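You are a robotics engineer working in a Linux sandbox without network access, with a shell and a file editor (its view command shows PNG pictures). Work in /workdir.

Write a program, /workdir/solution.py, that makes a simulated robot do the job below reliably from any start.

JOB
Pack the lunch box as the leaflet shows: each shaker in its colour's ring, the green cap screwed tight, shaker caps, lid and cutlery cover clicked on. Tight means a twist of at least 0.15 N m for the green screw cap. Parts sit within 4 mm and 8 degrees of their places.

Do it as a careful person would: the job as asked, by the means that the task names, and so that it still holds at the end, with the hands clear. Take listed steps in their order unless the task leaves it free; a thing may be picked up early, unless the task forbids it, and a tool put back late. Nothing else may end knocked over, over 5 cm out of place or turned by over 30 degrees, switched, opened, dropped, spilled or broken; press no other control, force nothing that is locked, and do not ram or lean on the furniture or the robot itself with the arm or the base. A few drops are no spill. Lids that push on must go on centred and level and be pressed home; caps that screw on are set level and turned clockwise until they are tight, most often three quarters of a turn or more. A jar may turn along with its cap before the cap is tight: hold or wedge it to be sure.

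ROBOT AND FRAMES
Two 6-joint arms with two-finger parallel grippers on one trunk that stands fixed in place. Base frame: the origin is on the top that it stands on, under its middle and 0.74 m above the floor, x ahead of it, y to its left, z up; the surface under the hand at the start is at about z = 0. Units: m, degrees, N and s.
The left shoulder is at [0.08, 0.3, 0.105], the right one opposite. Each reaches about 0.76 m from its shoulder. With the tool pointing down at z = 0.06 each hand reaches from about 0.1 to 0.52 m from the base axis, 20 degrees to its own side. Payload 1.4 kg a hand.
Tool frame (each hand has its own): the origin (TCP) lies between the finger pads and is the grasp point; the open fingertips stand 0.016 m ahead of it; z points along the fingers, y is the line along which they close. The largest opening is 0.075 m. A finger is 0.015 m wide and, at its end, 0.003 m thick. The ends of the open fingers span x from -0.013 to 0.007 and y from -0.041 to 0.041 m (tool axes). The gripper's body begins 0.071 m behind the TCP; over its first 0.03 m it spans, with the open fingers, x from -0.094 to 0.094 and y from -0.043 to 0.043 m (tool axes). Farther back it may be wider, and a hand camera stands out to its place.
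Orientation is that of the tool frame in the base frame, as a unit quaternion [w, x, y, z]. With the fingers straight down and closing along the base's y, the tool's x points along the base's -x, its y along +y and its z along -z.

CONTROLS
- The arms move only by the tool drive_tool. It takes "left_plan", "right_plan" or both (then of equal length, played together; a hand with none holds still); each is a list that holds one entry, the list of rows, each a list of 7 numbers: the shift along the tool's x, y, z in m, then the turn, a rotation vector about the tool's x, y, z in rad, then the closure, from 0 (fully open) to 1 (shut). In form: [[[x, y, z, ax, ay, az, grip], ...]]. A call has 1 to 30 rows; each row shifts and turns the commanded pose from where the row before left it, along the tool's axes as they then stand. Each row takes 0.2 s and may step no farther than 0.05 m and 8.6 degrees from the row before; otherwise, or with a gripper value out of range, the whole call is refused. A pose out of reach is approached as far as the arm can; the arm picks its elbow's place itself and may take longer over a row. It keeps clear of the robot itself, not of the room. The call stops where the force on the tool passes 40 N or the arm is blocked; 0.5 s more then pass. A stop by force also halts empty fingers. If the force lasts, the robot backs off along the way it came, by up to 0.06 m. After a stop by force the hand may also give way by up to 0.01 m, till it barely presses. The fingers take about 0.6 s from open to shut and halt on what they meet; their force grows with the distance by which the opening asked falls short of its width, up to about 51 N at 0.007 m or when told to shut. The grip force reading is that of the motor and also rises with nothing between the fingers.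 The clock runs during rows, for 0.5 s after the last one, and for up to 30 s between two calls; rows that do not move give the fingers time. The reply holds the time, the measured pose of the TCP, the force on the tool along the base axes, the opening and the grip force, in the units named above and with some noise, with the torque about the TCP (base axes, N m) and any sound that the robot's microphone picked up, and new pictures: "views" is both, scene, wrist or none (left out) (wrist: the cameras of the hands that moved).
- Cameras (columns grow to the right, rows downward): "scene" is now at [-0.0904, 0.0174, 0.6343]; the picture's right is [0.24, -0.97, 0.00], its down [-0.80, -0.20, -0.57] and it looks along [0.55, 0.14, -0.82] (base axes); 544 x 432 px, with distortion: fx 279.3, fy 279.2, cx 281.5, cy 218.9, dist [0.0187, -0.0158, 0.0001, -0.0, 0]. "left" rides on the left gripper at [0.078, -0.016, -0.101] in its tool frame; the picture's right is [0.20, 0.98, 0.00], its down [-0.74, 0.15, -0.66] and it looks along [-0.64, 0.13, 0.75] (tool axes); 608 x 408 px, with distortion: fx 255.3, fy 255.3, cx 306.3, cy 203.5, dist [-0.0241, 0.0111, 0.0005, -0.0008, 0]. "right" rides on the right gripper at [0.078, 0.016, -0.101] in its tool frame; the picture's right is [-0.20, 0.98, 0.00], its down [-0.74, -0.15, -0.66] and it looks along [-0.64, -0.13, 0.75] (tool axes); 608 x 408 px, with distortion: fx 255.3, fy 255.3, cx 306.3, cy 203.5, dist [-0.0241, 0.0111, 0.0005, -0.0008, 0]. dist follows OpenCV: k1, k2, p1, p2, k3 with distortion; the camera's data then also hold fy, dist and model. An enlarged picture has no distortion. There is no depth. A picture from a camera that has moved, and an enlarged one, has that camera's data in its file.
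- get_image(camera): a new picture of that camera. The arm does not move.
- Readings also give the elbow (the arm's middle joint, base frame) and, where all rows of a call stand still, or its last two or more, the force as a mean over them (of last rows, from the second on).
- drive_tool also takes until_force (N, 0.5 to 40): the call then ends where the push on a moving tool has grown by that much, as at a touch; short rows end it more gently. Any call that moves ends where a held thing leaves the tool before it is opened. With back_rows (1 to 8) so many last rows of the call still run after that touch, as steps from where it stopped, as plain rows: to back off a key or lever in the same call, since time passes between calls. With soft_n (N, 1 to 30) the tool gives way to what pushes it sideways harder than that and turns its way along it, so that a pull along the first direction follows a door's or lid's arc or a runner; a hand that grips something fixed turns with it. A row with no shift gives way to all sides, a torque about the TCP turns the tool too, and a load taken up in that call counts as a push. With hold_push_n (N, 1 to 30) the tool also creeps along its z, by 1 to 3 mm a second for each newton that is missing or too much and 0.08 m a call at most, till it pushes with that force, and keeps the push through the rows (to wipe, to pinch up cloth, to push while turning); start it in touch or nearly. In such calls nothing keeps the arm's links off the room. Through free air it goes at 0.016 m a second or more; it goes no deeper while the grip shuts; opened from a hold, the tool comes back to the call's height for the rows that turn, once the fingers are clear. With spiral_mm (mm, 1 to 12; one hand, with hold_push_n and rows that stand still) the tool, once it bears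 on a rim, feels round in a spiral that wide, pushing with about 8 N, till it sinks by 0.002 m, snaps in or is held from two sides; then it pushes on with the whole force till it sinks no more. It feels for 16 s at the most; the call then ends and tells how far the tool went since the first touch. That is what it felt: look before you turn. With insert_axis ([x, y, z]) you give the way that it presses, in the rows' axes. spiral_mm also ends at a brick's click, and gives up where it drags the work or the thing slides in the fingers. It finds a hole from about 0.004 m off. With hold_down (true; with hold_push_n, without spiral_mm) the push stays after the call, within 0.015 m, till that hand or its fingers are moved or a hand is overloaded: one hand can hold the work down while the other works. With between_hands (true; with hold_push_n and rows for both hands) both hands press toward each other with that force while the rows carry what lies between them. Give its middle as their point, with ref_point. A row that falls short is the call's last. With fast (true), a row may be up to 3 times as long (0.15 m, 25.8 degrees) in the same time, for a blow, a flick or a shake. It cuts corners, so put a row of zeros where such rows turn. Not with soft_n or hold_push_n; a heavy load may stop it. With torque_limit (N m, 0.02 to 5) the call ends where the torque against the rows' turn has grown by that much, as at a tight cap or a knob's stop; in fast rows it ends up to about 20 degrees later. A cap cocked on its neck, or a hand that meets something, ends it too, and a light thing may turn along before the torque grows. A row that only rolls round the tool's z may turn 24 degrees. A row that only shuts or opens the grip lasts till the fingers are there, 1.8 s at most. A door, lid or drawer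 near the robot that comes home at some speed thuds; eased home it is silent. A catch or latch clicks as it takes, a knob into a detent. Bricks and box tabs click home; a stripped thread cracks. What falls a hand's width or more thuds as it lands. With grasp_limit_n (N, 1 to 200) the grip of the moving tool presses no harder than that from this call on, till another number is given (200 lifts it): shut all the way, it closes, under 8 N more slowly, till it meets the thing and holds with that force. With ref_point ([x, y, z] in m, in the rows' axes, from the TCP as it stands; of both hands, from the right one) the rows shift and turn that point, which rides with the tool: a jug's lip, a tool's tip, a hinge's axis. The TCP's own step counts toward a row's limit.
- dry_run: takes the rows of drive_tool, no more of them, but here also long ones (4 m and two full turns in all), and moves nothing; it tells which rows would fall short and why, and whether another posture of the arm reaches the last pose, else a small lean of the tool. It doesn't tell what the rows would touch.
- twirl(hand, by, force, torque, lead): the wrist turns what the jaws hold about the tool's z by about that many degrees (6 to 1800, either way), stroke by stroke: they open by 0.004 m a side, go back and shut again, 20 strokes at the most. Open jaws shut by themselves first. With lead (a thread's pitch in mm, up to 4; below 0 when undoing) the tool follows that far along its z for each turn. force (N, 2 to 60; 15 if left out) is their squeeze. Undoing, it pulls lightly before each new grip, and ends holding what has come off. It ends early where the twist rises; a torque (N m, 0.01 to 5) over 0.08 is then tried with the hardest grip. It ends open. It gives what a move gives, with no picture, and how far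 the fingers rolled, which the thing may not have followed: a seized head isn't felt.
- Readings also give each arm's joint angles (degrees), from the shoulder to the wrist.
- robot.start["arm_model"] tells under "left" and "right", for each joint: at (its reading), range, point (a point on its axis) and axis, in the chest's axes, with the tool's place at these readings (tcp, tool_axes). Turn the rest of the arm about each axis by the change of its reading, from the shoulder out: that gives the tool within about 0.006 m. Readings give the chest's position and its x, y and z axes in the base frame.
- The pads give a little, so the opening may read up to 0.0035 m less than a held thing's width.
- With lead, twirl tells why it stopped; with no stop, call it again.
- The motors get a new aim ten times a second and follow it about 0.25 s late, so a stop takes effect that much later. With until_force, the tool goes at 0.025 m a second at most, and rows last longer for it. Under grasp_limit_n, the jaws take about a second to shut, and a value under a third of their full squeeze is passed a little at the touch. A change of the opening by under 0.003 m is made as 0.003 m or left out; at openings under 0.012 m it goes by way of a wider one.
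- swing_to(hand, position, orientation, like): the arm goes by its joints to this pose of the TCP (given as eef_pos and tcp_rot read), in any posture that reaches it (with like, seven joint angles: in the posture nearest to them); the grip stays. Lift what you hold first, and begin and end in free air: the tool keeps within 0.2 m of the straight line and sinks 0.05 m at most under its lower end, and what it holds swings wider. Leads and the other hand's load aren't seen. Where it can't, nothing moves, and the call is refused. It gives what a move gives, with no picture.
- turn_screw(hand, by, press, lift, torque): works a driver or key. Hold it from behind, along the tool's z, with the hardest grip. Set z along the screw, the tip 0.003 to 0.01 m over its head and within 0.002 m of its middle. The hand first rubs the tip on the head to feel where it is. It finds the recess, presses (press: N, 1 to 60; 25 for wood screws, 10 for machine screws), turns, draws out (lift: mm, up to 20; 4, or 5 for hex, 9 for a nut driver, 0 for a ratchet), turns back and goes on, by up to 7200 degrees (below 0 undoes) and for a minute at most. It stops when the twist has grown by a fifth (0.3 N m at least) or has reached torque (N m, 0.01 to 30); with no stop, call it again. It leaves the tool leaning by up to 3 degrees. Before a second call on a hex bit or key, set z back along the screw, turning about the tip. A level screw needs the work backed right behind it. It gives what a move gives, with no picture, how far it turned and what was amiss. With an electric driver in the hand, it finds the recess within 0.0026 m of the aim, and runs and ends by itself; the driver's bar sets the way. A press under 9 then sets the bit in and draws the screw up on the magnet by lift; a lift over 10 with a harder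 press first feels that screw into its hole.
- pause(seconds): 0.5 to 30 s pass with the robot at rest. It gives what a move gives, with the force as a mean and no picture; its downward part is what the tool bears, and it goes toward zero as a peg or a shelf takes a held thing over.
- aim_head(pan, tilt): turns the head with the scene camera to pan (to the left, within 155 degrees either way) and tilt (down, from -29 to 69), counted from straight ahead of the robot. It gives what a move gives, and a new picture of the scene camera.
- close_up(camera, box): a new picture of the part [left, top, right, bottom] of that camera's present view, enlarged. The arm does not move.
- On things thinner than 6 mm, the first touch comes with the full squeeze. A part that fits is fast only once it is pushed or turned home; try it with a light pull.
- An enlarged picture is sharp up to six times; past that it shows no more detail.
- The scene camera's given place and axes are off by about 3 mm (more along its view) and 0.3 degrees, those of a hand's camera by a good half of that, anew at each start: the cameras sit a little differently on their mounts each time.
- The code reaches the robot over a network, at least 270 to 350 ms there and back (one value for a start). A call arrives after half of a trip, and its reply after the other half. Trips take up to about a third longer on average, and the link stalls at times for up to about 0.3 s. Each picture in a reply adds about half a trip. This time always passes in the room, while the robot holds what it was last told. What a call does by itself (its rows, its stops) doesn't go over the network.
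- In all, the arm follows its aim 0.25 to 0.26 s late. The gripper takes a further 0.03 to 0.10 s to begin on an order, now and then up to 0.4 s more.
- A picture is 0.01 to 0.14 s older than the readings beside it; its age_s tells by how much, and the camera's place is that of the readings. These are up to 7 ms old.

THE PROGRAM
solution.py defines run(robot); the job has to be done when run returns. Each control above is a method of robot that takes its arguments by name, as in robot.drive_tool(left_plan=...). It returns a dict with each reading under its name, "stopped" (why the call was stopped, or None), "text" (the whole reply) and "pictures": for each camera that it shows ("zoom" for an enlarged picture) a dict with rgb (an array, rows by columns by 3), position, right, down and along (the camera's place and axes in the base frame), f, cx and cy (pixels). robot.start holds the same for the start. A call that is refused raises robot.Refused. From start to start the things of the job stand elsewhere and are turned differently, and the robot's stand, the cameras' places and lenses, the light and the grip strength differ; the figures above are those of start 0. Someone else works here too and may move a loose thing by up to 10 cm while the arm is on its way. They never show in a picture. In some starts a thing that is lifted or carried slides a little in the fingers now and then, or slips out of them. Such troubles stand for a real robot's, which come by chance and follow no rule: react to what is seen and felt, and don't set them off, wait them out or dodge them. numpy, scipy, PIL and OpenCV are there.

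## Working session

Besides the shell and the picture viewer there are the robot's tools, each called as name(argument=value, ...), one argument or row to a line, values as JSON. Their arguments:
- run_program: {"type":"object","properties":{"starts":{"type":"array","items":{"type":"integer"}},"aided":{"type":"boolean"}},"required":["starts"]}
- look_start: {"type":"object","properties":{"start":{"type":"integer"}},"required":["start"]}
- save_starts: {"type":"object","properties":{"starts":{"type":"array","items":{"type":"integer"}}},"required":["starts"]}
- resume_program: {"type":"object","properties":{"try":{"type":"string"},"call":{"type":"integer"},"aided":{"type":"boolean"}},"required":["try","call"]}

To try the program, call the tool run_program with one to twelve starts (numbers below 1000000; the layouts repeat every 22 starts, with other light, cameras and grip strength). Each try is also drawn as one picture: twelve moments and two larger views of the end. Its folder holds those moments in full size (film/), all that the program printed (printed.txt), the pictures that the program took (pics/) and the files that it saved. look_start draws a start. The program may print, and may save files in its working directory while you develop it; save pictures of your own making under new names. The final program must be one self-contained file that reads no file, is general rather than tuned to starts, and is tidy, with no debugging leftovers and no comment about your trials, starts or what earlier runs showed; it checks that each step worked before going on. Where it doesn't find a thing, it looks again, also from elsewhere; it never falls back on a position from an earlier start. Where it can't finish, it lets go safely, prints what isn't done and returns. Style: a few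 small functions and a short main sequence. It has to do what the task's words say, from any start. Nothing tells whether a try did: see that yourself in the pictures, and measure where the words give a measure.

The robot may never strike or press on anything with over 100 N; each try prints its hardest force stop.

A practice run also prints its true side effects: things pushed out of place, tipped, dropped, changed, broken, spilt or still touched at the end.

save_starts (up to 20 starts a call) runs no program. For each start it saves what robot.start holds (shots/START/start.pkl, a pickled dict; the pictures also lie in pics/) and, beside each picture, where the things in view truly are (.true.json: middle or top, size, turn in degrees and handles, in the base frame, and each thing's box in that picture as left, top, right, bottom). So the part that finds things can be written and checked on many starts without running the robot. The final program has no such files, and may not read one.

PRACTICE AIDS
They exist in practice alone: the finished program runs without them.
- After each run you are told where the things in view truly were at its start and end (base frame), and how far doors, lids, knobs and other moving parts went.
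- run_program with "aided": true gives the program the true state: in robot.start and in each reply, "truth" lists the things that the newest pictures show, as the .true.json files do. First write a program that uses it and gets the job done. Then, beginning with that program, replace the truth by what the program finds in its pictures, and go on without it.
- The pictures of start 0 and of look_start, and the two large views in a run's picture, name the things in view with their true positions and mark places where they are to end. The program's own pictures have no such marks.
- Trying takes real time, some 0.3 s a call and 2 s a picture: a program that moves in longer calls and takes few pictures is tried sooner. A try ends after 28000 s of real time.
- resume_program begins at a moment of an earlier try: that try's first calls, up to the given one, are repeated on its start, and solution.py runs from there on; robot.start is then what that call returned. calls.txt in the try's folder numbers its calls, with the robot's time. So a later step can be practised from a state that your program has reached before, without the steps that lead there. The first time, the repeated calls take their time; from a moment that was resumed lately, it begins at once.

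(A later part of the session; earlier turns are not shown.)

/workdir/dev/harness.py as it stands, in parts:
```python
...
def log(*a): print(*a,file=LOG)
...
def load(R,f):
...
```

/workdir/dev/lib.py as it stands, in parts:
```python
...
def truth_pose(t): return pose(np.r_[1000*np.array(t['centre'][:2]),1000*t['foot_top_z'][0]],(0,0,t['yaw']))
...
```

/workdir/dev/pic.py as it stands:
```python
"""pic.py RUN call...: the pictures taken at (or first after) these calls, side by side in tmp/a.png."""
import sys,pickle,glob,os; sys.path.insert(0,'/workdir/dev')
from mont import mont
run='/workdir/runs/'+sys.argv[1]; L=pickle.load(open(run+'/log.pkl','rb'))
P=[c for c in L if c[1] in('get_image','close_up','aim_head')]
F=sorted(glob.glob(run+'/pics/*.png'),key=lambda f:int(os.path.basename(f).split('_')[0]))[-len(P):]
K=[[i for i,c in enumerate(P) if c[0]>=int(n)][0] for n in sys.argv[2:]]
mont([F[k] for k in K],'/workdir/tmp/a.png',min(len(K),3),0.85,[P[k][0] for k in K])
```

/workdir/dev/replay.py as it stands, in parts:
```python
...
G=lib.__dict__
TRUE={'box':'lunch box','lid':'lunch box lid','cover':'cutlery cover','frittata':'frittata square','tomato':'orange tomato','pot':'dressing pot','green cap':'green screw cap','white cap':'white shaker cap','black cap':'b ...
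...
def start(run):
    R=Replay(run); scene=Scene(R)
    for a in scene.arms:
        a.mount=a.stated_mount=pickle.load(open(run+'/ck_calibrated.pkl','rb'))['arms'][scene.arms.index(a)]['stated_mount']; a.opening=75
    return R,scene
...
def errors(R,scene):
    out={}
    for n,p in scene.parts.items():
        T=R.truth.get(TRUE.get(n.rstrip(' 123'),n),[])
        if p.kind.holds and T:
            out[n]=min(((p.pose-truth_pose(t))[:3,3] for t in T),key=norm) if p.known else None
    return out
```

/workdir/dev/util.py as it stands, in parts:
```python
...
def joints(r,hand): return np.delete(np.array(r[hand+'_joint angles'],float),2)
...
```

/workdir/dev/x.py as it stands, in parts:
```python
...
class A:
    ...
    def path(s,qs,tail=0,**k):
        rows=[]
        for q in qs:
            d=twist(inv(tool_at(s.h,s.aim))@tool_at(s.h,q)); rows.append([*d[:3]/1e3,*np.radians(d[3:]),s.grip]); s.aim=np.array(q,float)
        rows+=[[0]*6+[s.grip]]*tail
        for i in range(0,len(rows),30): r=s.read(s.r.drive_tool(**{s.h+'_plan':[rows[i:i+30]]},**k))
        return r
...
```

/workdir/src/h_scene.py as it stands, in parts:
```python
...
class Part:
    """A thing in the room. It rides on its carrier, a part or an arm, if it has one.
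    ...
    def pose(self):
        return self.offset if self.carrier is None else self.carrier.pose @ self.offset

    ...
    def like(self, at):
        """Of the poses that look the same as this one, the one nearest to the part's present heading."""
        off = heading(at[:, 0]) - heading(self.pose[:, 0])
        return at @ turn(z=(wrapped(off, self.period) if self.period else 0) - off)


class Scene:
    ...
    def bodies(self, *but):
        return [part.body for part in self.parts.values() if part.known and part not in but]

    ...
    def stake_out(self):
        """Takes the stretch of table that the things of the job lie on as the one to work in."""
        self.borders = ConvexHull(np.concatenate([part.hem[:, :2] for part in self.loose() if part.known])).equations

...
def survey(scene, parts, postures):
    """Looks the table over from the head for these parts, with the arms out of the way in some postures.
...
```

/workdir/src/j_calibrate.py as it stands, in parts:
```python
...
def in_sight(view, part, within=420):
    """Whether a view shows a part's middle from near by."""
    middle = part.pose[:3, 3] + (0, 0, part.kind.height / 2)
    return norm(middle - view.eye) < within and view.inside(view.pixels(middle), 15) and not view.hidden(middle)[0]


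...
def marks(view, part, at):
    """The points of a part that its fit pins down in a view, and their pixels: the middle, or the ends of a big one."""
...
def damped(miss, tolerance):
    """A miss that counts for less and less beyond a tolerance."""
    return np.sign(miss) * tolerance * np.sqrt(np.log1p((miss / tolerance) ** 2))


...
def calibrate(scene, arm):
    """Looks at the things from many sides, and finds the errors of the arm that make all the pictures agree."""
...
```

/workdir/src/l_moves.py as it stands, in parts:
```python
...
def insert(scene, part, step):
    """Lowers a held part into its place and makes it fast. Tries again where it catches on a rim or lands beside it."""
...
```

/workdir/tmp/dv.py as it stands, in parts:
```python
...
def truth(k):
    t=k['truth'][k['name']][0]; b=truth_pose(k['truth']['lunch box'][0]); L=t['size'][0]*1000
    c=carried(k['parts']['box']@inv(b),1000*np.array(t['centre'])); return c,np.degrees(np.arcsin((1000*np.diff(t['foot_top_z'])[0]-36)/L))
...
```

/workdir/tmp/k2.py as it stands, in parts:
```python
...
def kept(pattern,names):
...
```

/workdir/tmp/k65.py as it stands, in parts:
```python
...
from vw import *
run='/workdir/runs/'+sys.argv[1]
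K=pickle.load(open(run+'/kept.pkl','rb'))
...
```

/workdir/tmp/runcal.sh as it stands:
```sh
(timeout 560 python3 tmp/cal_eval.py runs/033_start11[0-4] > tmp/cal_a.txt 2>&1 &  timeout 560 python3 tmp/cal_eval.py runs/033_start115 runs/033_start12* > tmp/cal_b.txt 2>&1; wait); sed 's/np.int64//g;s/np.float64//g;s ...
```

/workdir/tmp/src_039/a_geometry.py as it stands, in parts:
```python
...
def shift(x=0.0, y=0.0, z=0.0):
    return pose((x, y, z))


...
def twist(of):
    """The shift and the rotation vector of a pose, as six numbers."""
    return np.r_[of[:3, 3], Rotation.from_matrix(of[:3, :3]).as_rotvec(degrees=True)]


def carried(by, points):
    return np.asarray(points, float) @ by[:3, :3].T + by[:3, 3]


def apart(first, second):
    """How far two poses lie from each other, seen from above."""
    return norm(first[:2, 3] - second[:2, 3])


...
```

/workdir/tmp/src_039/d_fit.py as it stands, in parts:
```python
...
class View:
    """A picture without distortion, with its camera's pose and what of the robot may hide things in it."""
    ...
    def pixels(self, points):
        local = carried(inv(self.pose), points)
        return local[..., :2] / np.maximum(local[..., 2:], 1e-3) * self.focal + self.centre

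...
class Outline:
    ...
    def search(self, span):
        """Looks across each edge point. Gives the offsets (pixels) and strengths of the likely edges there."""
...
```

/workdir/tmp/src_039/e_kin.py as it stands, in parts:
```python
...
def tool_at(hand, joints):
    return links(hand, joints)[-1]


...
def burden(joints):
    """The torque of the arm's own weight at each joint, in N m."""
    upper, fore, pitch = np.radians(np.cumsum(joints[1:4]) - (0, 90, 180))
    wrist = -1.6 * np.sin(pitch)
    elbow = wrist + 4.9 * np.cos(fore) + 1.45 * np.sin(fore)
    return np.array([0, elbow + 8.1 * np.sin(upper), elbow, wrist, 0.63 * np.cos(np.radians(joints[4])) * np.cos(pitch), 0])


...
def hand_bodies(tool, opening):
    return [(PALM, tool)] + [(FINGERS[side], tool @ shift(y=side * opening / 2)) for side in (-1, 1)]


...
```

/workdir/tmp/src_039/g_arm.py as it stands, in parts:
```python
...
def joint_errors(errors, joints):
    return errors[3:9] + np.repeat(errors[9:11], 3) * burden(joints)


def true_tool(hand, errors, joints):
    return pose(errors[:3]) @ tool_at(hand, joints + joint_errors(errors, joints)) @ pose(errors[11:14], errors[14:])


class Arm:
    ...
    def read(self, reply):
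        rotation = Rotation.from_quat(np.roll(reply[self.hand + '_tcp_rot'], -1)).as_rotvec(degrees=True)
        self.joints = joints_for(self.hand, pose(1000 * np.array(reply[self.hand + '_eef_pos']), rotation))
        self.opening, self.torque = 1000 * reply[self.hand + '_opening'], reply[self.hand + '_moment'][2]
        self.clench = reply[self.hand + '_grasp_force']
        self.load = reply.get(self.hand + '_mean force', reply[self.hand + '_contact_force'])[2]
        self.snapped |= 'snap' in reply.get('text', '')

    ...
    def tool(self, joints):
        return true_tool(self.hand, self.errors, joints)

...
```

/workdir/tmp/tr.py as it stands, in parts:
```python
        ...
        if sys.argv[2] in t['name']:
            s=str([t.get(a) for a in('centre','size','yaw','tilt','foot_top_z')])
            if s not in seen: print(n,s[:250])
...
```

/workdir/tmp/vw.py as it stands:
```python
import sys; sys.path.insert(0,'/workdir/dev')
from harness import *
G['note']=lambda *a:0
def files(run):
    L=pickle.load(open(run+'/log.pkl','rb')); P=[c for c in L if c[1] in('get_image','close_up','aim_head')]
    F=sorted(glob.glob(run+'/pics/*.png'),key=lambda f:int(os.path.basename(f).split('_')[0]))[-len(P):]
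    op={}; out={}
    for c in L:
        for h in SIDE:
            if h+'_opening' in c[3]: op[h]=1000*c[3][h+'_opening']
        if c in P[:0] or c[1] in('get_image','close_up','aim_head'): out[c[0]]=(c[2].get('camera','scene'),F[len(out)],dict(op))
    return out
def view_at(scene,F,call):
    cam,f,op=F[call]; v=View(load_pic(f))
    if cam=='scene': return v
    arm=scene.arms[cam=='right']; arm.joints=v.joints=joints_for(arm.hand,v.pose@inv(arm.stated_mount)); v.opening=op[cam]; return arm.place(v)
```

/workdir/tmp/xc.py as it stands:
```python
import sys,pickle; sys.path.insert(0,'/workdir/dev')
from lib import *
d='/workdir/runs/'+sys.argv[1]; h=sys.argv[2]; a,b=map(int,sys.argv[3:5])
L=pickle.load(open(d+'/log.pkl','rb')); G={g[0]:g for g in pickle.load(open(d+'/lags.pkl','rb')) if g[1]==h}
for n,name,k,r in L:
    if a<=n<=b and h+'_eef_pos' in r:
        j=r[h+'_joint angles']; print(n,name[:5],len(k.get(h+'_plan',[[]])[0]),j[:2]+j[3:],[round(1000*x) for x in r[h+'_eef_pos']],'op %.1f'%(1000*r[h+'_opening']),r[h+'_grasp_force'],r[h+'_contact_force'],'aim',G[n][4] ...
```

```bash
cd /workdir; cat dev/replay.py; python3 tmp/xc.py 046_start65 left 196 208 | cut -c1-170; python3 dev/pic.py 046_start65 191 204 208
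```

```text
"""Replays survey and calibration from the saved pictures of a run."""
import sys; sys.path.insert(0,'/workdir/dev')
from lib import *
import lib
G=lib.__dict__
TRUE={'box':'lunch box','lid':'lunch box lid','cover':'cutlery cover','frittata':'frittata square','tomato':'orange tomato','pot':'dressing pot','green cap':'green screw cap','white cap':'white shaker cap','black cap':'black shaker cap','spoon':'travel spoon','fork':'travel fork'}
class Replay:
    Refused=KeyError; n=0
    def __init__(s,run):
        s.run=run; s.L=pickle.load(open(run+'/log.pkl','rb')); s.start=dict(s.L[0][3],pictures={h:load_pic(f'{run}/pics/000_{h}.png') for h in('left','right')})
        s.files=sorted(glob.glob(run+'/pics/*.png'),key=lambda f:int(os.path.basename(f).split('_')[0]))[3:]
        s.calls=[c for c in s.L if c[1] in('get_image','close_up','aim_head')]; s.k=0
        s.truth={}
        for n,name,k,r in s.calls[:42][::-1]:
            seen={}
            for t in r.get('truth') or []: seen.setdefault(t['name'],[]).append(t)
            for name,T in seen.items():
                if len(T)>=len(s.truth.get(name,[])): s.truth[name]=T
    def pop(s,**k):
        f=s.files[s.k]; s.reply=s.calls[s.k][3]; s.n=s.calls[s.k][0]; s.k+=1
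        return dict(s.reply,pictures={f[:-4].split('_')[-1]:load_pic(f)})
    get_image=close_up=aim_head=pop
def start(run):
    R=Replay(run); scene=Scene(R)
    for a in scene.arms:
        a.mount=a.stated_mount=pickle.load(open(run+'/ck_calibrated.pkl','rb'))['arms'][scene.arms.index(a)]['stated_mount']; a.opening=75
    return R,scene
def _stow(scene,arm,posture=TUCKED): arm.joints=arm.goal=posture
G.update(stow=_stow,travel=lambda *a,**k:0,viewpoints=lambda s,a,l,c:[0]*c)
def errors(R,scene):
    out={}
    for n,p in scene.parts.items():
        T=R.truth.get(TRUE.get(n.rstrip(' 123'),n),[])
        if p.kind.holds and T:
            out[n]=min(((p.pose-truth_pose(t))[:3,3] for t in T),key=norm) if p.known else None
    return out
196 drive 7 [-5.4, -10.8, 113.6, 72.3, 102.5, 74.8] [292, 316, 123] op 2.1 57.4 [-0.3, 0.6, -2.6] aim [ -4.8 -11.6 112.7  72.7 103.2  75.5]
197 drive 17 [-70.8, -17.7, 119.9, 62.7, 94.3, 11.3] [126, 503, 120] op 2.1 58.0 [-1.5, 0.2, 0.8] aim [-70.9 -17.1 120.5  61.6  94.7  11.2]
198 drive 25 [-71.1, -15.4, 136.1, 42.7, 94.6, 10.9] [126, 508, 44] op 2.1 58.4 [-2.3, 0.3, 16.1] aim [-71.  -14.2 138.7  40.4  94.6  11.1]
199 drive 3 [-71.0, -15.5, 135.9, 42.8, 94.5, 10.9] [126, 509, 44] op 2.1 58.6 [0.5, 0.5, 4.1] aim [-71.1 -15.5 136.1  42.7  94.5  10.8]
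200 drive 3 [-71.1, -15.5, 136.0, 42.8, 94.5, 10.8] [126, 509, 44] op 13.0 0.1 [0.9, 1.3, 1.2] aim [-71.1 -15.5 136.1  42.7  94.5  10.8]
201 drive 5 [-71.6, -15.1, 136.6, 42.9, 93.5, 10.2] [125, 504, 40] op 13.0 0.1 [1.9, -0.7, 1.6] aim [-72.  -14.4 137.2  43.6  93.1   9.8]
202 drive 4 [-71.6, -14.6, 137.1, 41.9, 93.5, 10.2] [126, 505, 36] op 13.0 0.0 [0.4, -0.2, 0.9] aim [-71.9 -14.1 137.9  41.1  93.4  10. ]
203 drive 3 [-71.6, -14.6, 137.2, 41.7, 93.5, 10.2] [126, 505, 36] op 2.1 58.0 [0.2, -0.7, 3.3] aim [-71.9 -14.1 137.9  41.1  93.4  10. ]
205 drive 9 [-71.9, -18.0, 127.0, 55.2, 93.4, 10.1] [124, 504, 90] op 2.1 58.0 [0.8, -0.9, -1.3] aim [-71.9 -18.5 125.7  55.8  93.4  10. ]
206 drive 17 [-6.5, -9.1, 119.9, 63.8, 101.9, 74.2] [299, 320, 90] op 2.1 58.1 [0.0, 0.7, 0.9] aim [ -5.9  -8.2 120.5  63.2 102.9  74.8]
```

View /workdir/tmp/a.png

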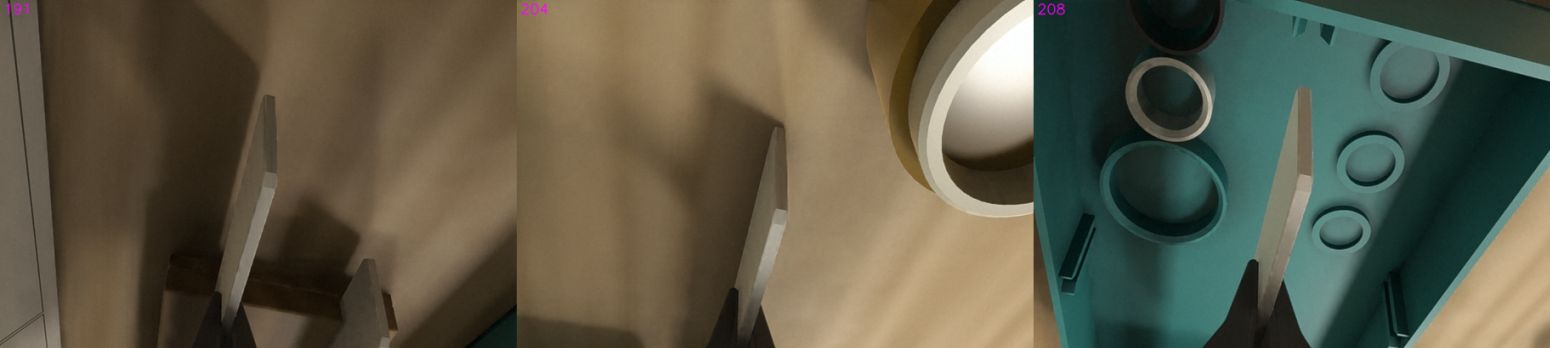

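```bash
cd /workdir; cat > tmp/cal.py <<'E'
import sys; sys.path.insert(0,'/workdir/dev')
from replay import *
G['note']=lambda *a:0
run='/workdir/runs/'+sys.argv[1]
R,scene=start(run); survey(scene,scene.parts.values(),[PARKED]); scene.stake_out(); scene['box'].period=180
print({n:None if e is None else tuple(e[:2].round()) for n,e in errors(R,scene).items()}.__repr__().replace('np.float64',''))
_adj=G['adjust']; last={}
def adjust(arm,S):
    poses,miss=_adj(arm,S); last['S']=S; last['P']=poses; print(len(S),round(miss,2),arm.errors.round(2)); return poses,miss
G['adjust']=adjust
arm=scene.arms[0]; calibrate(scene,arm)
print({n:None if e is None else tuple(e.round()) for n,e in errors(R,scene).items()}.__repr__().replace('np.float64',''))
V=list(dict.fromkeys(s[0] for s in last['S']))
for v in V:
    print(v.joints.round(),end=' ')
    d={}
    for vv,p,pt,px in last['S']:
        if vv is v: d.setdefault(p.name,[]).append(norm(v.pixels(carried(last['P'][p],pt))-px))
    print({n:round(float(max(x)),1) for n,x in d.items()})
E
cd tmp/w; python3 ../cal.py 046_start65
```

```text
{'box': ((3.0), (5.0)), 'lid': ((1.0), (6.0)), 'cover': ((4.0), (10.0)), 'long divider': ((3.0), (5.0)), 'short divider': ((2.0), (5.0)), 'ice pack': ((0.0), (2.0)), 'pot': None, 'frittata 1': ((3.0), (1.0)), 'frittata 2': ((9.0), (5.0)), 'tomato 1': ((2.0), (1.0)), 'tomato 2': ((3.0), (2.0)), 'tomato 3': ((4.0), (2.0)), 'salt shaker': ((3.0), (3.0)), 'pepper shaker': ((2.0), (0.0)), 'green cap': ((3.0), (0.0)), 'white cap': ((5.0), (1.0)), 'black cap': ((2.0), (-0.0)), 'spoon': ((3.0), (8.0)), 'fork': ((3.0), (6.0))}
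84 1.65 [13.2   6.87 -3.95 -0.34 -0.99 -0.61  3.19  0.43  6.84  0.09  0.33  3.15  1.94 -1.2   0.34  0.17 -0.09]
98 0.97 [15.28  8.75 -3.36 -0.06  0.71 -1.1   3.69  0.35  7.34  0.03  0.42  0.6   2.06 -1.96  0.4   0.71 -0.09]
98 0.68 [15.8   8.55 -4.46 -0.1   0.44 -1.36  4.11  0.27  7.35  0.05  0.43 -0.11  1.59 -0.71  0.16  0.75 -0.08]
{'box': ((4.0), (5.0), (0.0)), 'lid': ((2.0), (7.0), (0.0)), 'cover': ((2.0), (12.0), (0.0)), 'long divider': ((3.0), (5.0), (0.0)), 'short divider': ((2.0), (5.0), (-0.0)), 'ice pack': ((-2.0), (1.0), (-0.0)), 'pot': None, 'frittata 1': ((0.0), (1.0), (0.0)), 'frittata 2': ((9.0), (5.0), (-6.0)), 'tomato 1': ((2.0), (1.0), (-1.0)), 'tomato 2': ((1.0), (2.0), (-1.0)), 'tomato 3': ((4.0), (2.0), (-0.0)), 'salt shaker': ((4.0), (2.0), (-0.0)), 'pepper shaker': ((-1.0), (-6.0), (0.0)), 'green cap': ((1.0), (-1.0), (0.0)), 'white cap': ((1.0), (1.0), (-0.0)), 'black cap': ((3.0), (-6.0), (0.0)), 'spoon': ((3.0), (10.0), (-0.0)), 'fork': ((3.0), (9.0), (-0.0))}
[-57.  21.  84.  67.  68.  48.] {'lid': 2.1, 'cover': 1.6, 'spoon': 1.5, 'fork': 0.3}
[-54.   4. 104.  39.  83. -17.] {'lid': 8.2, 'spoon': 1.5, 'fork': 1.2}
[-54.  36.  60.  63.  67. -59.] {'cover': 1.1, 'spoon': 1.0, 'fork': 1.2}
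[-50.  56.  24.  71.  72.  63.] {'cover': 2.9, 'spoon': 0.6, 'fork': 1.2}
[-46.  34.  66.  54. 107.  50.] {'lid': 4.3, 'cover': 1.6}
[-33.  -7. 121.  55.  67.  99.] {'box': 0.8, 'salt shaker': 0.5, 'spoon': 1.2, 'fork': 2.8}
[ 17.  -6. 108.  79.  73. -13.] {'frittata 1': 3.3, 'tomato 2': 2.4, 'salt shaker': 1.1, 'green cap': 2.1, 'black cap': 0.8}
[35. 33. 70. 54. 67. 97.] {'frittata 1': 1.3, 'tomato 1': 1.0, 'tomato 2': 1.4, 'green cap': 3.2, 'white cap': 0.0}
[ 69.  22.  88.  77. 112. -91.] {'ice pack': 0.2, 'frittata 1': 0.6, 'tomato 1': 0.5, 'tomato 2': 0.5, 'green cap': 0.5, 'black cap': 4.1}
[ 69.   4. 104.  59. 108.  93.] {'ice pack': 0.3, 'frittata 1': 0.9, 'tomato 1': 0.9, 'tomato 2': 1.4, 'green cap': 0.3}
[ 83.  -4. 117.  62. 109. -29.] {'frittata 1': 0.7, 'tomato 1': 1.1, 'tomato 2': 0.9, 'pepper shaker': 0.1, 'green cap': 0.7, 'black cap': 0.3}
```

```bash
cd /workdir; cat > tmp/cal2.py <<'E'
import sys; sys.path.insert(0,'/workdir/dev')
from replay import *
G['note']=lambda *a:0
run='/workdir/runs/'+sys.argv[1]
R,scene=start(run); survey(scene,scene.parts.values(),[PARKED]); scene.stake_out(); scene['box'].period=180
J=np.array([[-71.6,-14.6,137.2,41.7,93.5,10.2],[-6.5,-9,120,64,102,74],[-8,40,80,60,90,0],[40,10,120,50,90,0],[-50,50,60,60,90,0]])
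_adj=G['adjust']; last={}
def adjust(arm,S):
    poses,miss=_adj(arm,S); last['S']=S; last['P']=poses; print(len(S),round(miss,2),arm.errors.round(2)[3:],'z',np.array([(arm.tool(j)-tool_at(arm.hand,j))[2,3] for j in J]).round(1)); return poses,miss
G['adjust']=adjust
arm=scene.arms[0]; V=[]; _look=Arm.look
def look(s,*a): V.append(_look(s,*a)); return V[-1]
Arm.look=look
before={p:(p.pose,p.doubt) for p in scene.parts.values()}
calibrate(scene,arm)
poses=last['P']
for p,(at,d) in before.items(): p.offset,p.doubt=at,d
L=[part for part in scene.parts.values() if part.known and part.kind.holds and 'divider' not in part.name]
def rnd(span):
    global poses
    S=[]
    for view in V:
      for part in L:
        if in_sight(view,part):
            loose = (span, span, span, 1, 1, 1) if part.kind.radius > 60 else (span, span, 1, 0, 0, 2)
            fit = Fit([view], part.kind.solids, poses.get(part, part.pose), loose, span, scene.bodies(part), most=250)
            if fit.score > 0.55: S += marks(view, part, fit.pose)
    poses,miss=adjust(arm,S)
print('more')
for span in (6,4,2.5,2.5): rnd(span)
print('truth')
for p in L:
    T=R.truth.get(TRUE.get(p.name.rstrip(' 123'),p.name),[])
    if T: p.offset=p.like(min((truth_pose(t) for t in T),key=lambda t:apart(t,p.pose))); p.doubt=0.6
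for span in (6,4,2.5,2.5): rnd(span)
E
cd tmp/w; python3 ../cal2.py 046_start65
```

```text
84 1.65 [-0.34 -0.99 -0.61  3.19  0.43  6.84  0.09  0.33  3.15  1.94 -1.2   0.34  0.17 -0.09] z [-1.7 -0.8  1.3  2.5 -2.4]
98 0.97 [-0.06  0.71 -1.1   3.69  0.35  7.34  0.03  0.42  0.6   2.06 -1.96  0.4   0.71 -0.09] z [-1.1 -0.7 -1.2  1.5 -4.9]
98 0.68 [-0.1   0.44 -1.36  4.11  0.27  7.35  0.05  0.43 -0.11  1.59 -0.71  0.16  0.75 -0.08] z [-2.  -1.4 -2.   0.6 -5.9]
more
104 0.72 [-0.08  0.48 -1.79  4.92  0.42  7.2   0.04  0.25 -0.15  1.94 -1.68  0.27  0.57 -0.09] z [-2.5 -1.7 -1.9  0.5 -5.8]
103 0.72 [-0.09  0.5  -1.82  4.92  0.4   7.19  0.04  0.25 -0.21  1.97 -1.55  0.27  0.57 -0.09] z [-2.4 -1.7 -2.   0.5 -6. ]
104 0.7 [-0.07  0.56 -1.95  5.12  0.43  7.16  0.03  0.24 -0.12  1.97 -1.81  0.28  0.48 -0.09] z [-2.6 -1.9 -2.   0.3 -5.9]
104 0.7 [-0.07  0.55 -1.96  5.1   0.42  7.18  0.04  0.25 -0.19  1.97 -1.76  0.27  0.52 -0.09] z [-2.5 -1.8 -2.   0.3 -6. ]
truth
105 0.79 [ 0.12 -0.26 -2.1   5.62  0.52  7.16  0.07  0.17 -0.42  1.72 -2.57  0.21  0.42 -0.08] z [-3.9 -2.8 -2.  -0.3 -5.9]
106 0.74 [ 0.11 -0.35 -2.17  5.77  0.51  7.15  0.07  0.14 -0.41  1.82 -2.8   0.24  0.42 -0.08] z [-4.3 -3.1 -2.  -0.5 -6. ]
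106 0.71 [ 0.12 -0.45 -2.26  5.88  0.5   7.16  0.07  0.13 -0.53  1.82 -2.95  0.23  0.45 -0.08] z [-4.4 -3.3 -2.1 -0.7 -6.1]
106 0.71 [ 0.12 -0.46 -2.28  5.9   0.5   7.16  0.08  0.12 -0.54  1.83 -2.97  0.22  0.46 -0.08] z [-4.4 -3.2 -2.1 -0.7 -6.1]
```

```bash
cd /workdir; cat > tmp/cal3.py <<'E'
"""True camera poses of all whole hand pictures of a run, from the true places of things."""
import sys; sys.path.insert(0,'/workdir/tmp')
from vw import *
name=sys.argv[1]; hand=sys.argv[2] if len(sys.argv)>2 else 'left'
run='/workdir/runs/'+name; scene=load(None,run+'/ck_calibrated.pkl'); F=files(run); L={c[0]:c for c in pickle.load(open(run+'/log.pkl','rb'))}
arm=scene.arms[hand=='right']; KIND={TRUE.get(n.rstrip(' 123'),n.rstrip(' 123')):k for n,k in THINGS.items() if k.holds and not k.thin}
off=np.median([(p.pose-min((truth_pose(t) for c in list(F)[:18] for t in L[c][3].get('truth',[]) if t['name']==TRUE.get(n.rstrip(' 123'),n)),key=lambda t:apart(t,p.pose),default=p.pose))[:3,3] for n,p in scene.parts.items() if p.known and p.kind.holds],0)*(1,1,0)
out=[]
for c in F:
    if F[c][0]!=hand or L[c][1]!='get_image': continue
    v=view_at(scene,F,c)
    if any(abs(v.joints-o['joints']).max()<2 for o in out): continue
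    T=[(KIND[t['name']],truth_pose(t)) for t in L[c][3].get('truth',[]) if t['name'] in KIND and t['tilt']<1 and t['foot_top_z'][0]<0.014]
    S=[]
    for k,at in T:
        p=Part('x',k); p.put(shift(*off)@at)
        if not in_sight(v,p): continue
        g=p.pose
        for span in (9,2.5):
            f=Fit([v],k.solids,g,(span,span,span,1,1,1) if k.radius>60 else (span,span,1,0,0,2),span,[(kk.solids,shift(*off)@a) for kk,a in T if a is not at],most=250); g=f.pose
        if f.score>0.65: S+=[(carried(at,pt),(px-v.centre)/v.focal) for _,_,pt,px in marks(v,p,g)]
    if len(S)>=3: out.append(dict(n=c,joints=v.joints,P=np.array([s[0] for s in S]),U=np.array([s[1] for s in S])))
pickle.dump(dict(views=out,errors=arm.errors,mount=arm.mount,hand=hand,off=off),open('/workdir/tmp/cal_%s_%s.pkl'%(name,hand),'wb')); print(name,len(out),off)
E
cd tmp/w; for s in 65 87 42 64; do python3 ../cal3.py 046_start$s & [ $s = 87 ] && wait; done; wait
```

```text
046_start65 21 [ 1.05  1.37 -0.  ]
046_start87 50 [-0.07  0.29 -0.  ]
046_start64 46 [-1.75 -2.8  -0.  ]
046_start42 64 [9.01 6.53 0.  ]
```

```bash
cd /workdir; cat > tmp/cal4.py <<'E'
import sys; sys.path.insert(0,'/workdir/dev')
from lib import *
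J=np.array([[-71.6,-14.6,137.2,41.7,93.5,10.2],[-6.5,-9,120,64,102,74],[-8,40,80,60,90,0],[40,10,120,50,90,0],[-50,50,60,60,90,0]])
for f in sys.argv[1:]:
    D=pickle.load(open('/workdir/tmp/cal_%s_left.pkl'%f,'rb')); V=D['views']; h=D['hand']
    def tool(x,j,mode):
        e=USUAL_ERRORS+x[:17]*ERROR_SPREAD; y=x[17:]; d=joint_errors(e,j)
        if 'g' in mode: d=d+y[:6]*0.02*(j-(0,20,90,60,90,0))
        if 'h' in mode: d=d+y[6:12]*np.sin(np.radians(j))+y[12:18]*np.cos(np.radians(j))
        if 'p' in mode: d=d+y[18:24]*np.tanh(burden(j)/0.05)*0.5
        if 'k' in mode: d=d+y[24:30]*burden(j)*(0,.05,.1,.5,.5,0)
        return pose(e[:3])@tool_at(h,j+d)@pose(e[11:14],e[14:]*(4 if 'm' in mode else 1))
    def res(x,mode,per=False):
        out=[]
        for v in V:
            l=carried(inv(tool(x,v['joints'],mode)@D['mount']),v['P']); out.append(((l[:,:2]/l[:,2:]-v['U'])/0.0025).ravel())
        return out if per else np.r_[damped(np.concatenate(out),2),x]
    print(f,len(V),'used: z',np.array([(true_tool(h,D['errors'],j)-tool_at(h,j))[2,3] for j in J]).round(1))
    for mode in ('','g','h','p','k','m'):
        x=np.zeros(47); x[:17]=(D['errors']-USUAL_ERRORS)/ERROR_SPREAD; x[:3]-=D['off']/8
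        r=least_squares(res,x,args=(mode,),max_nfev=15); x=r.x
        print(' ',mode or '-','cost %.0f'%r.cost,'med %.2f'%np.median(abs(np.concatenate(res(x,mode,True)))),(USUAL_ERRORS+x[:17]*ERROR_SPREAD)[3:11].round(2),x[17:][abs(x[17:])>1e-3].round(1),'z',np.array([(tool(x,j,mode)-tool_at(h,j))[2,3] for j in J]).round(1))
E
cd tmp/w; python3 ../cal4.py 046_start65 046_start87 > /tmp/o1 & python3 ../cal4.py 046_start42 046_start64 > /tmp/o2; wait; cat /tmp/o1 /tmp/o2 | sed 's/  */ /g'
```

```text
046_start65 21 used: z [-2. -1.4 -2. 0.6 -5.9]
 - cost 326 med 1.24 [ 0.22 -1.09 -1.93 5.83 0.65 7.02 0.07 0.32] [] z [-5.5 -4.1 -1. -1. -4.2]
 g cost 306 med 1.16 [ 0.22 -0.35 -0.12 4.23 0.66 7. -0.01 1.13] [0. 0.9 0.2 1. 0.4 0. ] z [-5.3 -4. -2.4 -1.4 -5.8]
 h cost 264 med 0.90 [ 0.32 -2.22 1.75 1.87 0.35 6.98 0.03 0.73] [ 0.2 1. -1.3 1.9 0.5 -0. 0. 1.2 0. 0.4 -0.1 0.2] z [-6. -4. -0.5 -0.9 -3.7]
 p cost 318 med 1.15 [ 0.24 -0.98 -1.61 5.88 0.67 7.03 0.08 0.16] [-0.5 -0.8 0.3 0.1] z [-5.6 -4.1 -1.1 -1.1 -4.3]
 k cost 308 med 1.20 [ 0.21 -1.02 0.42 5.25 0.65 7.02 0.04 0.54] [ 0.8 -3.3 0.4 0.1] z [-4.9 -3.8 -1.8 -1.4 -4.8]
 m cost 325 med 1.24 [ 0.22 -1.11 -1.92 5.81 0.66 6.19 0.08 0.32] [] z [-5.4 -4. -0.9 -0.9 -4.2]
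046_start87 50 used: z [-2.7 -1.8 -2.3 0.3 -6.5]
 - cost 856 med 1.21 [ 0.29 -1.07 -1.57 5.31 0.62 6.82 0.09 0.73] [] z [-5.5 -4.2 -1.9 -1. -5.8]
 g cost 801 med 1.14 [ 0.31 0.28 -1.11 5.83 0.63 6.79 -0.08 0.97] [0.1 1.5 0.2 0. 0.3 0. ] z [-5.5 -4. -2.9 -1.7 -6.7]
 h cost 736 med 1.08 [ 0.32 -1.49 0.78 3.38 1.03 6.85 0.01 0.75] [ 0.1 1. -1.3 1.2 -0.4 0. 0.7 0.1 0.5 -0.2 -0.1] z [-5.8 -3.8 -1.4 -0.9 -5.2]
 p cost 846 med 1.20 [ 0.29 -0.83 -1.41 5.49 0.62 6.8 0.09 0.51] [-0.4 -0.7 0.1 -0.1] z [-5.5 -4.2 -1.9 -1. -5.8]
 k cost 804 med 1.20 [ 0.28 -0.97 0.66 5.27 0.61 6.82 0.04 0.57] [ 1.1 -3.9 1.2 -0.3] z [-4.9 -3.9 -2.5 -1.5 -5.8]
 m cost 855 med 1.22 [ 0.29 -1.08 -1.6 5.35 0.63 6.41 0.09 0.74] [] z [-5.5 -4.2 -1.9 -1. -5.8]
046_start42 64 used: z [-1.2 -0.6 -1.4 0.3 -3.8]
 - cost 789 med 1.19 [-0.51 -0.41 -0.54 2.38 -1.23 -0.28 0.04 0.4 ] [] z [-3.3 -2.4 -1.5 -0.9 -3.6]
 g cost 741 med 1.08 [-0.45 0.33 0.58 1.86 -1.2 -0.28 -0.06 0.73] [ 0.1 0.7 -0. 0.1 0. -0. ] z [-3.2 -2.5 -1.7 -1.1 -3.7]
 h cost 708 med 1.09 [-0.45 -0.84 1.24 1.43 -0.73 -0.31 0. 0.43] [ 0.1 0.4 -0.8 0.1 -0.5 -0. 0. 0.6 0.2 0.2 0.2 0.1] z [-3.5 -2.4 -0.8 -0.7 -2.8]
 p cost 765 med 1.12 [-0.51 -0.4 -0.48 2.41 -1.21 -0.27 0.05 0.37] [-0.2 -0.2 0.2 0.2] z [-3.3 -2.4 -1.6 -0.9 -3.6]
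 k cost 757 med 1.11 [-0.51 -0.42 0.81 2.19 -1.23 -0.3 0.04 0.54] [ 0.2 -2.3 0.2 0.3] z [-3. -2.3 -1.9 -1.2 -3.8]
 m cost 788 med 1.20 [-0.51 -0.4 -0.54 2.38 -1.23 -0.3 0.04 0.4 ] [] z [-3.3 -2.4 -1.5 -0.9 -3.6]
046_start64 46 used: z [-2.6 -1.8 -2. -0.5 -4.6]
 - cost 718 med 1.26 [-0.51 -0.69 -0.34 2.06 -1.3 -0.25 0.07 0.54] [] z [-2.8 -2. -1.6 -0.5 -3.9]
 g cost 702 med 1.23 [-0.49 -0.62 0.04 1.59 -1.29 -0.2 0.06 0.67] [ 0. 0. 0. 0.4 0.4 -0.1] z [-2.9 -2.1 -1.8 -0.7 -4. ]
 h cost 664 med 1.21 [-0.53 -1.93 1.21 -0.2 -0.79 -0.2 0.12 0.33] [-0. -0.5 -1. 1.2 -0.5 -0.1 0. 1.2 0.2 0.4 -0.3 -0. ] z [-3.2 -2.2 -0.4 -0.3 -2.5]
 p cost 710 med 1.28 [-0.5 -0.54 -0.3 2.11 -1.27 -0.23 0.06 0.4 ] [-0.3 -0.2 0.1 -0. ] z [-2.8 -1.9 -1.5 -0.5 -3.7]
 k cost 712 med 1.27 [-0.5 -0.64 0.03 2.05 -1.3 -0.23 0.06 0.45] [ 0. -0.7 0.1 -0.8] z [-2.9 -2.1 -1.7 -0.8 -3.8]
 m cost 715 med 1.25 [-0.51 -0.68 -0.34 2.05 -1.3 -0.28 0.07 0.55] [] z [-2.8 -2. -1.6 -0.6 -3.9]
```

```bash
cd /workdir; cat > tmp/k66.py <<'E'
import sys; sys.path.insert(0,'/workdir/tmp')
from vw import *
for name in sys.argv[1:]:
  run='/workdir/runs/'+name
  K=pickle.load(open(run+'/kept.pkl','rb'))
  for k in K[:8]:
    if 'divider' not in k['name']: continue
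    v=View.__new__(View); v.__dict__.update(k['view']); v.smooth=cv2.GaussianBlur(np.float32(v.rgb),(0,0),0.7); v.screens=hand_bodies(k['tool'],2.1)
    kind=THINGS[k['name']]; others=[(THINGS[n].solids,p) for n,p in k['parts'].items() if n!=k['name']]
    piv=k['pose']@shift(-kind.half,0,36); best=None
    for dz in (-6,0,6):
        g=k['pose']@shift(z=dz)
        for span in (5,2):
            f=Fit([v],kind.solids,g,(3,1,5,0.5,2,0.5),span,others,piv,500); g=f.pose
        print(name,k['n'],k['name'],dz,round(f.score,2),twist(inv(piv)@f.pose@shift(-kind.half,0,36)).round(1),end=' | ')
    print()
E
cd tmp/w; python3 ../k66.py 046_start65 | sed 's/  */ /g; s/046_start65//g; s/long divider//g'
```

```text
 191  -6 0.77 [-2.2 -0.5 3.7 -2.2 2.2 -0.2] |  191  0 0.78 [-2.7 -0.7 4.5 -2.1 2. -0.2] |  191  6 0.77 [-3.3 -0.9 5.5 -1.9 1.9 -0.2] | 
 195  -6 0.99 [ 1.4 0.4 -1.9 -0.2 1.6 0.1] |  195  0 0.99 [ 1.1 0.3 -1.4 -0.2 1.4 0.1] |  195  6 0.99 [ 0.8 0.2 -0.9 -0.1 1.2 0. ] | 
 204  -6 0.71 [ 2.1 0.1 -0.5 -0.2 -1.4 -0. ] |  204  0 0.71 [ 2.8 -0.2 1.4 0. -0.2 0. ] |  204  6 0.71 [ 2. -0.5 2.5 0.1 -0. 0.1] | 
 208  -6 0.99 [-0.7 -0.3 1.4 -0. 1.3 0.3] |  208  0 0.99 [-1.1 -0.4 1.9 0.1 1.1 0.3] |  208  6 0.99 [-1.5 -0.5 2.4 0.2 0.8 0.2] | 
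 225  -6 0.64 [ 0.6 0.2 -0.8 -0.2 -0.1 0. ] |  225  0 0.6 [ 2.1 -0.2 1.2 -0.1 -1. 0.1] |  225  6 0.55 [ 3.3 -0.8 3.9 0.2 -1.7 0.3] | 
 229  -6 0.96 [-0.7 -0.2 1. 0. 0.7 0.3] |  229  0 0.99 [-1.5 -0.5 1.8 0.2 0.7 0.4] |  229  6 0.99 [-2. -0.6 2.4 0.3 0.3 0.3] | 
 237  -6 0.79 [-0.5 -0.1 0.6 -0.1 0.6 0.2] |  237  0 0.78 [-0.7 -0.2 0.7 -0. -0. 0.1] |  237  6 0.79 [-1.1 -0.3 1.5 0.1 0.1 0.1] | 
 241  -6 0.99 [-0.4 -0.2 0.9 0. 0.9 0.2] |  241  0 0.99 [-0.6 -0.3 1.4 0.1 0.7 0.2] |  241  6 0.99 [-1. -0.4 1.9 0.2 0.5 0.2] | 
```

```bash
cd /workdir; python3 - <<'E'
import glob,re,collections
C=collections.Counter(); n=0; R=collections.Counter(); L=[]
for f in sorted(glob.glob('runs/0[3-4]*/log.txt')):
    t=open(f).read()
    if '--- long divider' not in t: continue
    n+=1; name=''; rg=0; S=[]
    for l in t.split('\n'):
        if l.startswith('---'): name=l[4:l.index('#')].strip()
        if re.search(r'Trouble.*(left the tool|slipped out|fallen over)',l): C[name]+=1; S.append(name)
        if l.startswith('  regrip'): rg+=1
    R[rg]+=1
    if S or rg>1: L.append((f.split('/')[1].replace('_start',':'),rg,S,'OK' if 'is packed' in t else 'no'))
print(n,C); print(R); print(L)
E
```

```text
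102 Counter({'lid': 7, 'cover': 5, 'long divider': 4, 'frittata 2': 3, 'ice pack': 3, 'pot': 2, 'frittata 1': 1, 'salt shaker': 1})
Counter({0: 95, 1: 3, 35: 1, 11: 1, 2: 1, 24: 1})
[('031:100', 0, ['frittata 2'], 'OK'), ('033:112', 1, ['ice pack', 'pot'], 'no'), ('033:114', 35, ['long divider', 'long divider'], 'no'), ('033:123', 0, ['lid', 'cover'], 'OK'), ('033:129', 0, ['lid'], 'OK'), ('035:146', 0, ['frittata 1'], 'OK'), ('035:149', 0, ['frittata 2'], 'no'), ('038:168', 11, ['long divider'], 'OK'), ('038:170', 0, ['lid'], 'OK'), ('038:171', 0, ['frittata 2'], 'OK'), ('038:180', 0, ['cover'], 'OK'), ('039:186', 0, ['lid', 'lid'], 'OK'), ('039:190', 0, ['pot'], 'OK'), ('039:192', 0, ['lid'], 'OK'), ('043:203', 0, ['lid'], 'OK'), ('043:204', 2, [], 'OK'), ('044:213', 0, ['cover'], 'OK'), ('044:220', 0, ['ice pack', 'cover'], 'OK'), ('046:226', 0, ['salt shaker'], 'OK'), ('046:42', 0, ['cover'], 'OK'), ('046:43', 0, ['ice pack'], 'OK'), ('046:65', 24, ['long divider'], 'no')]
```

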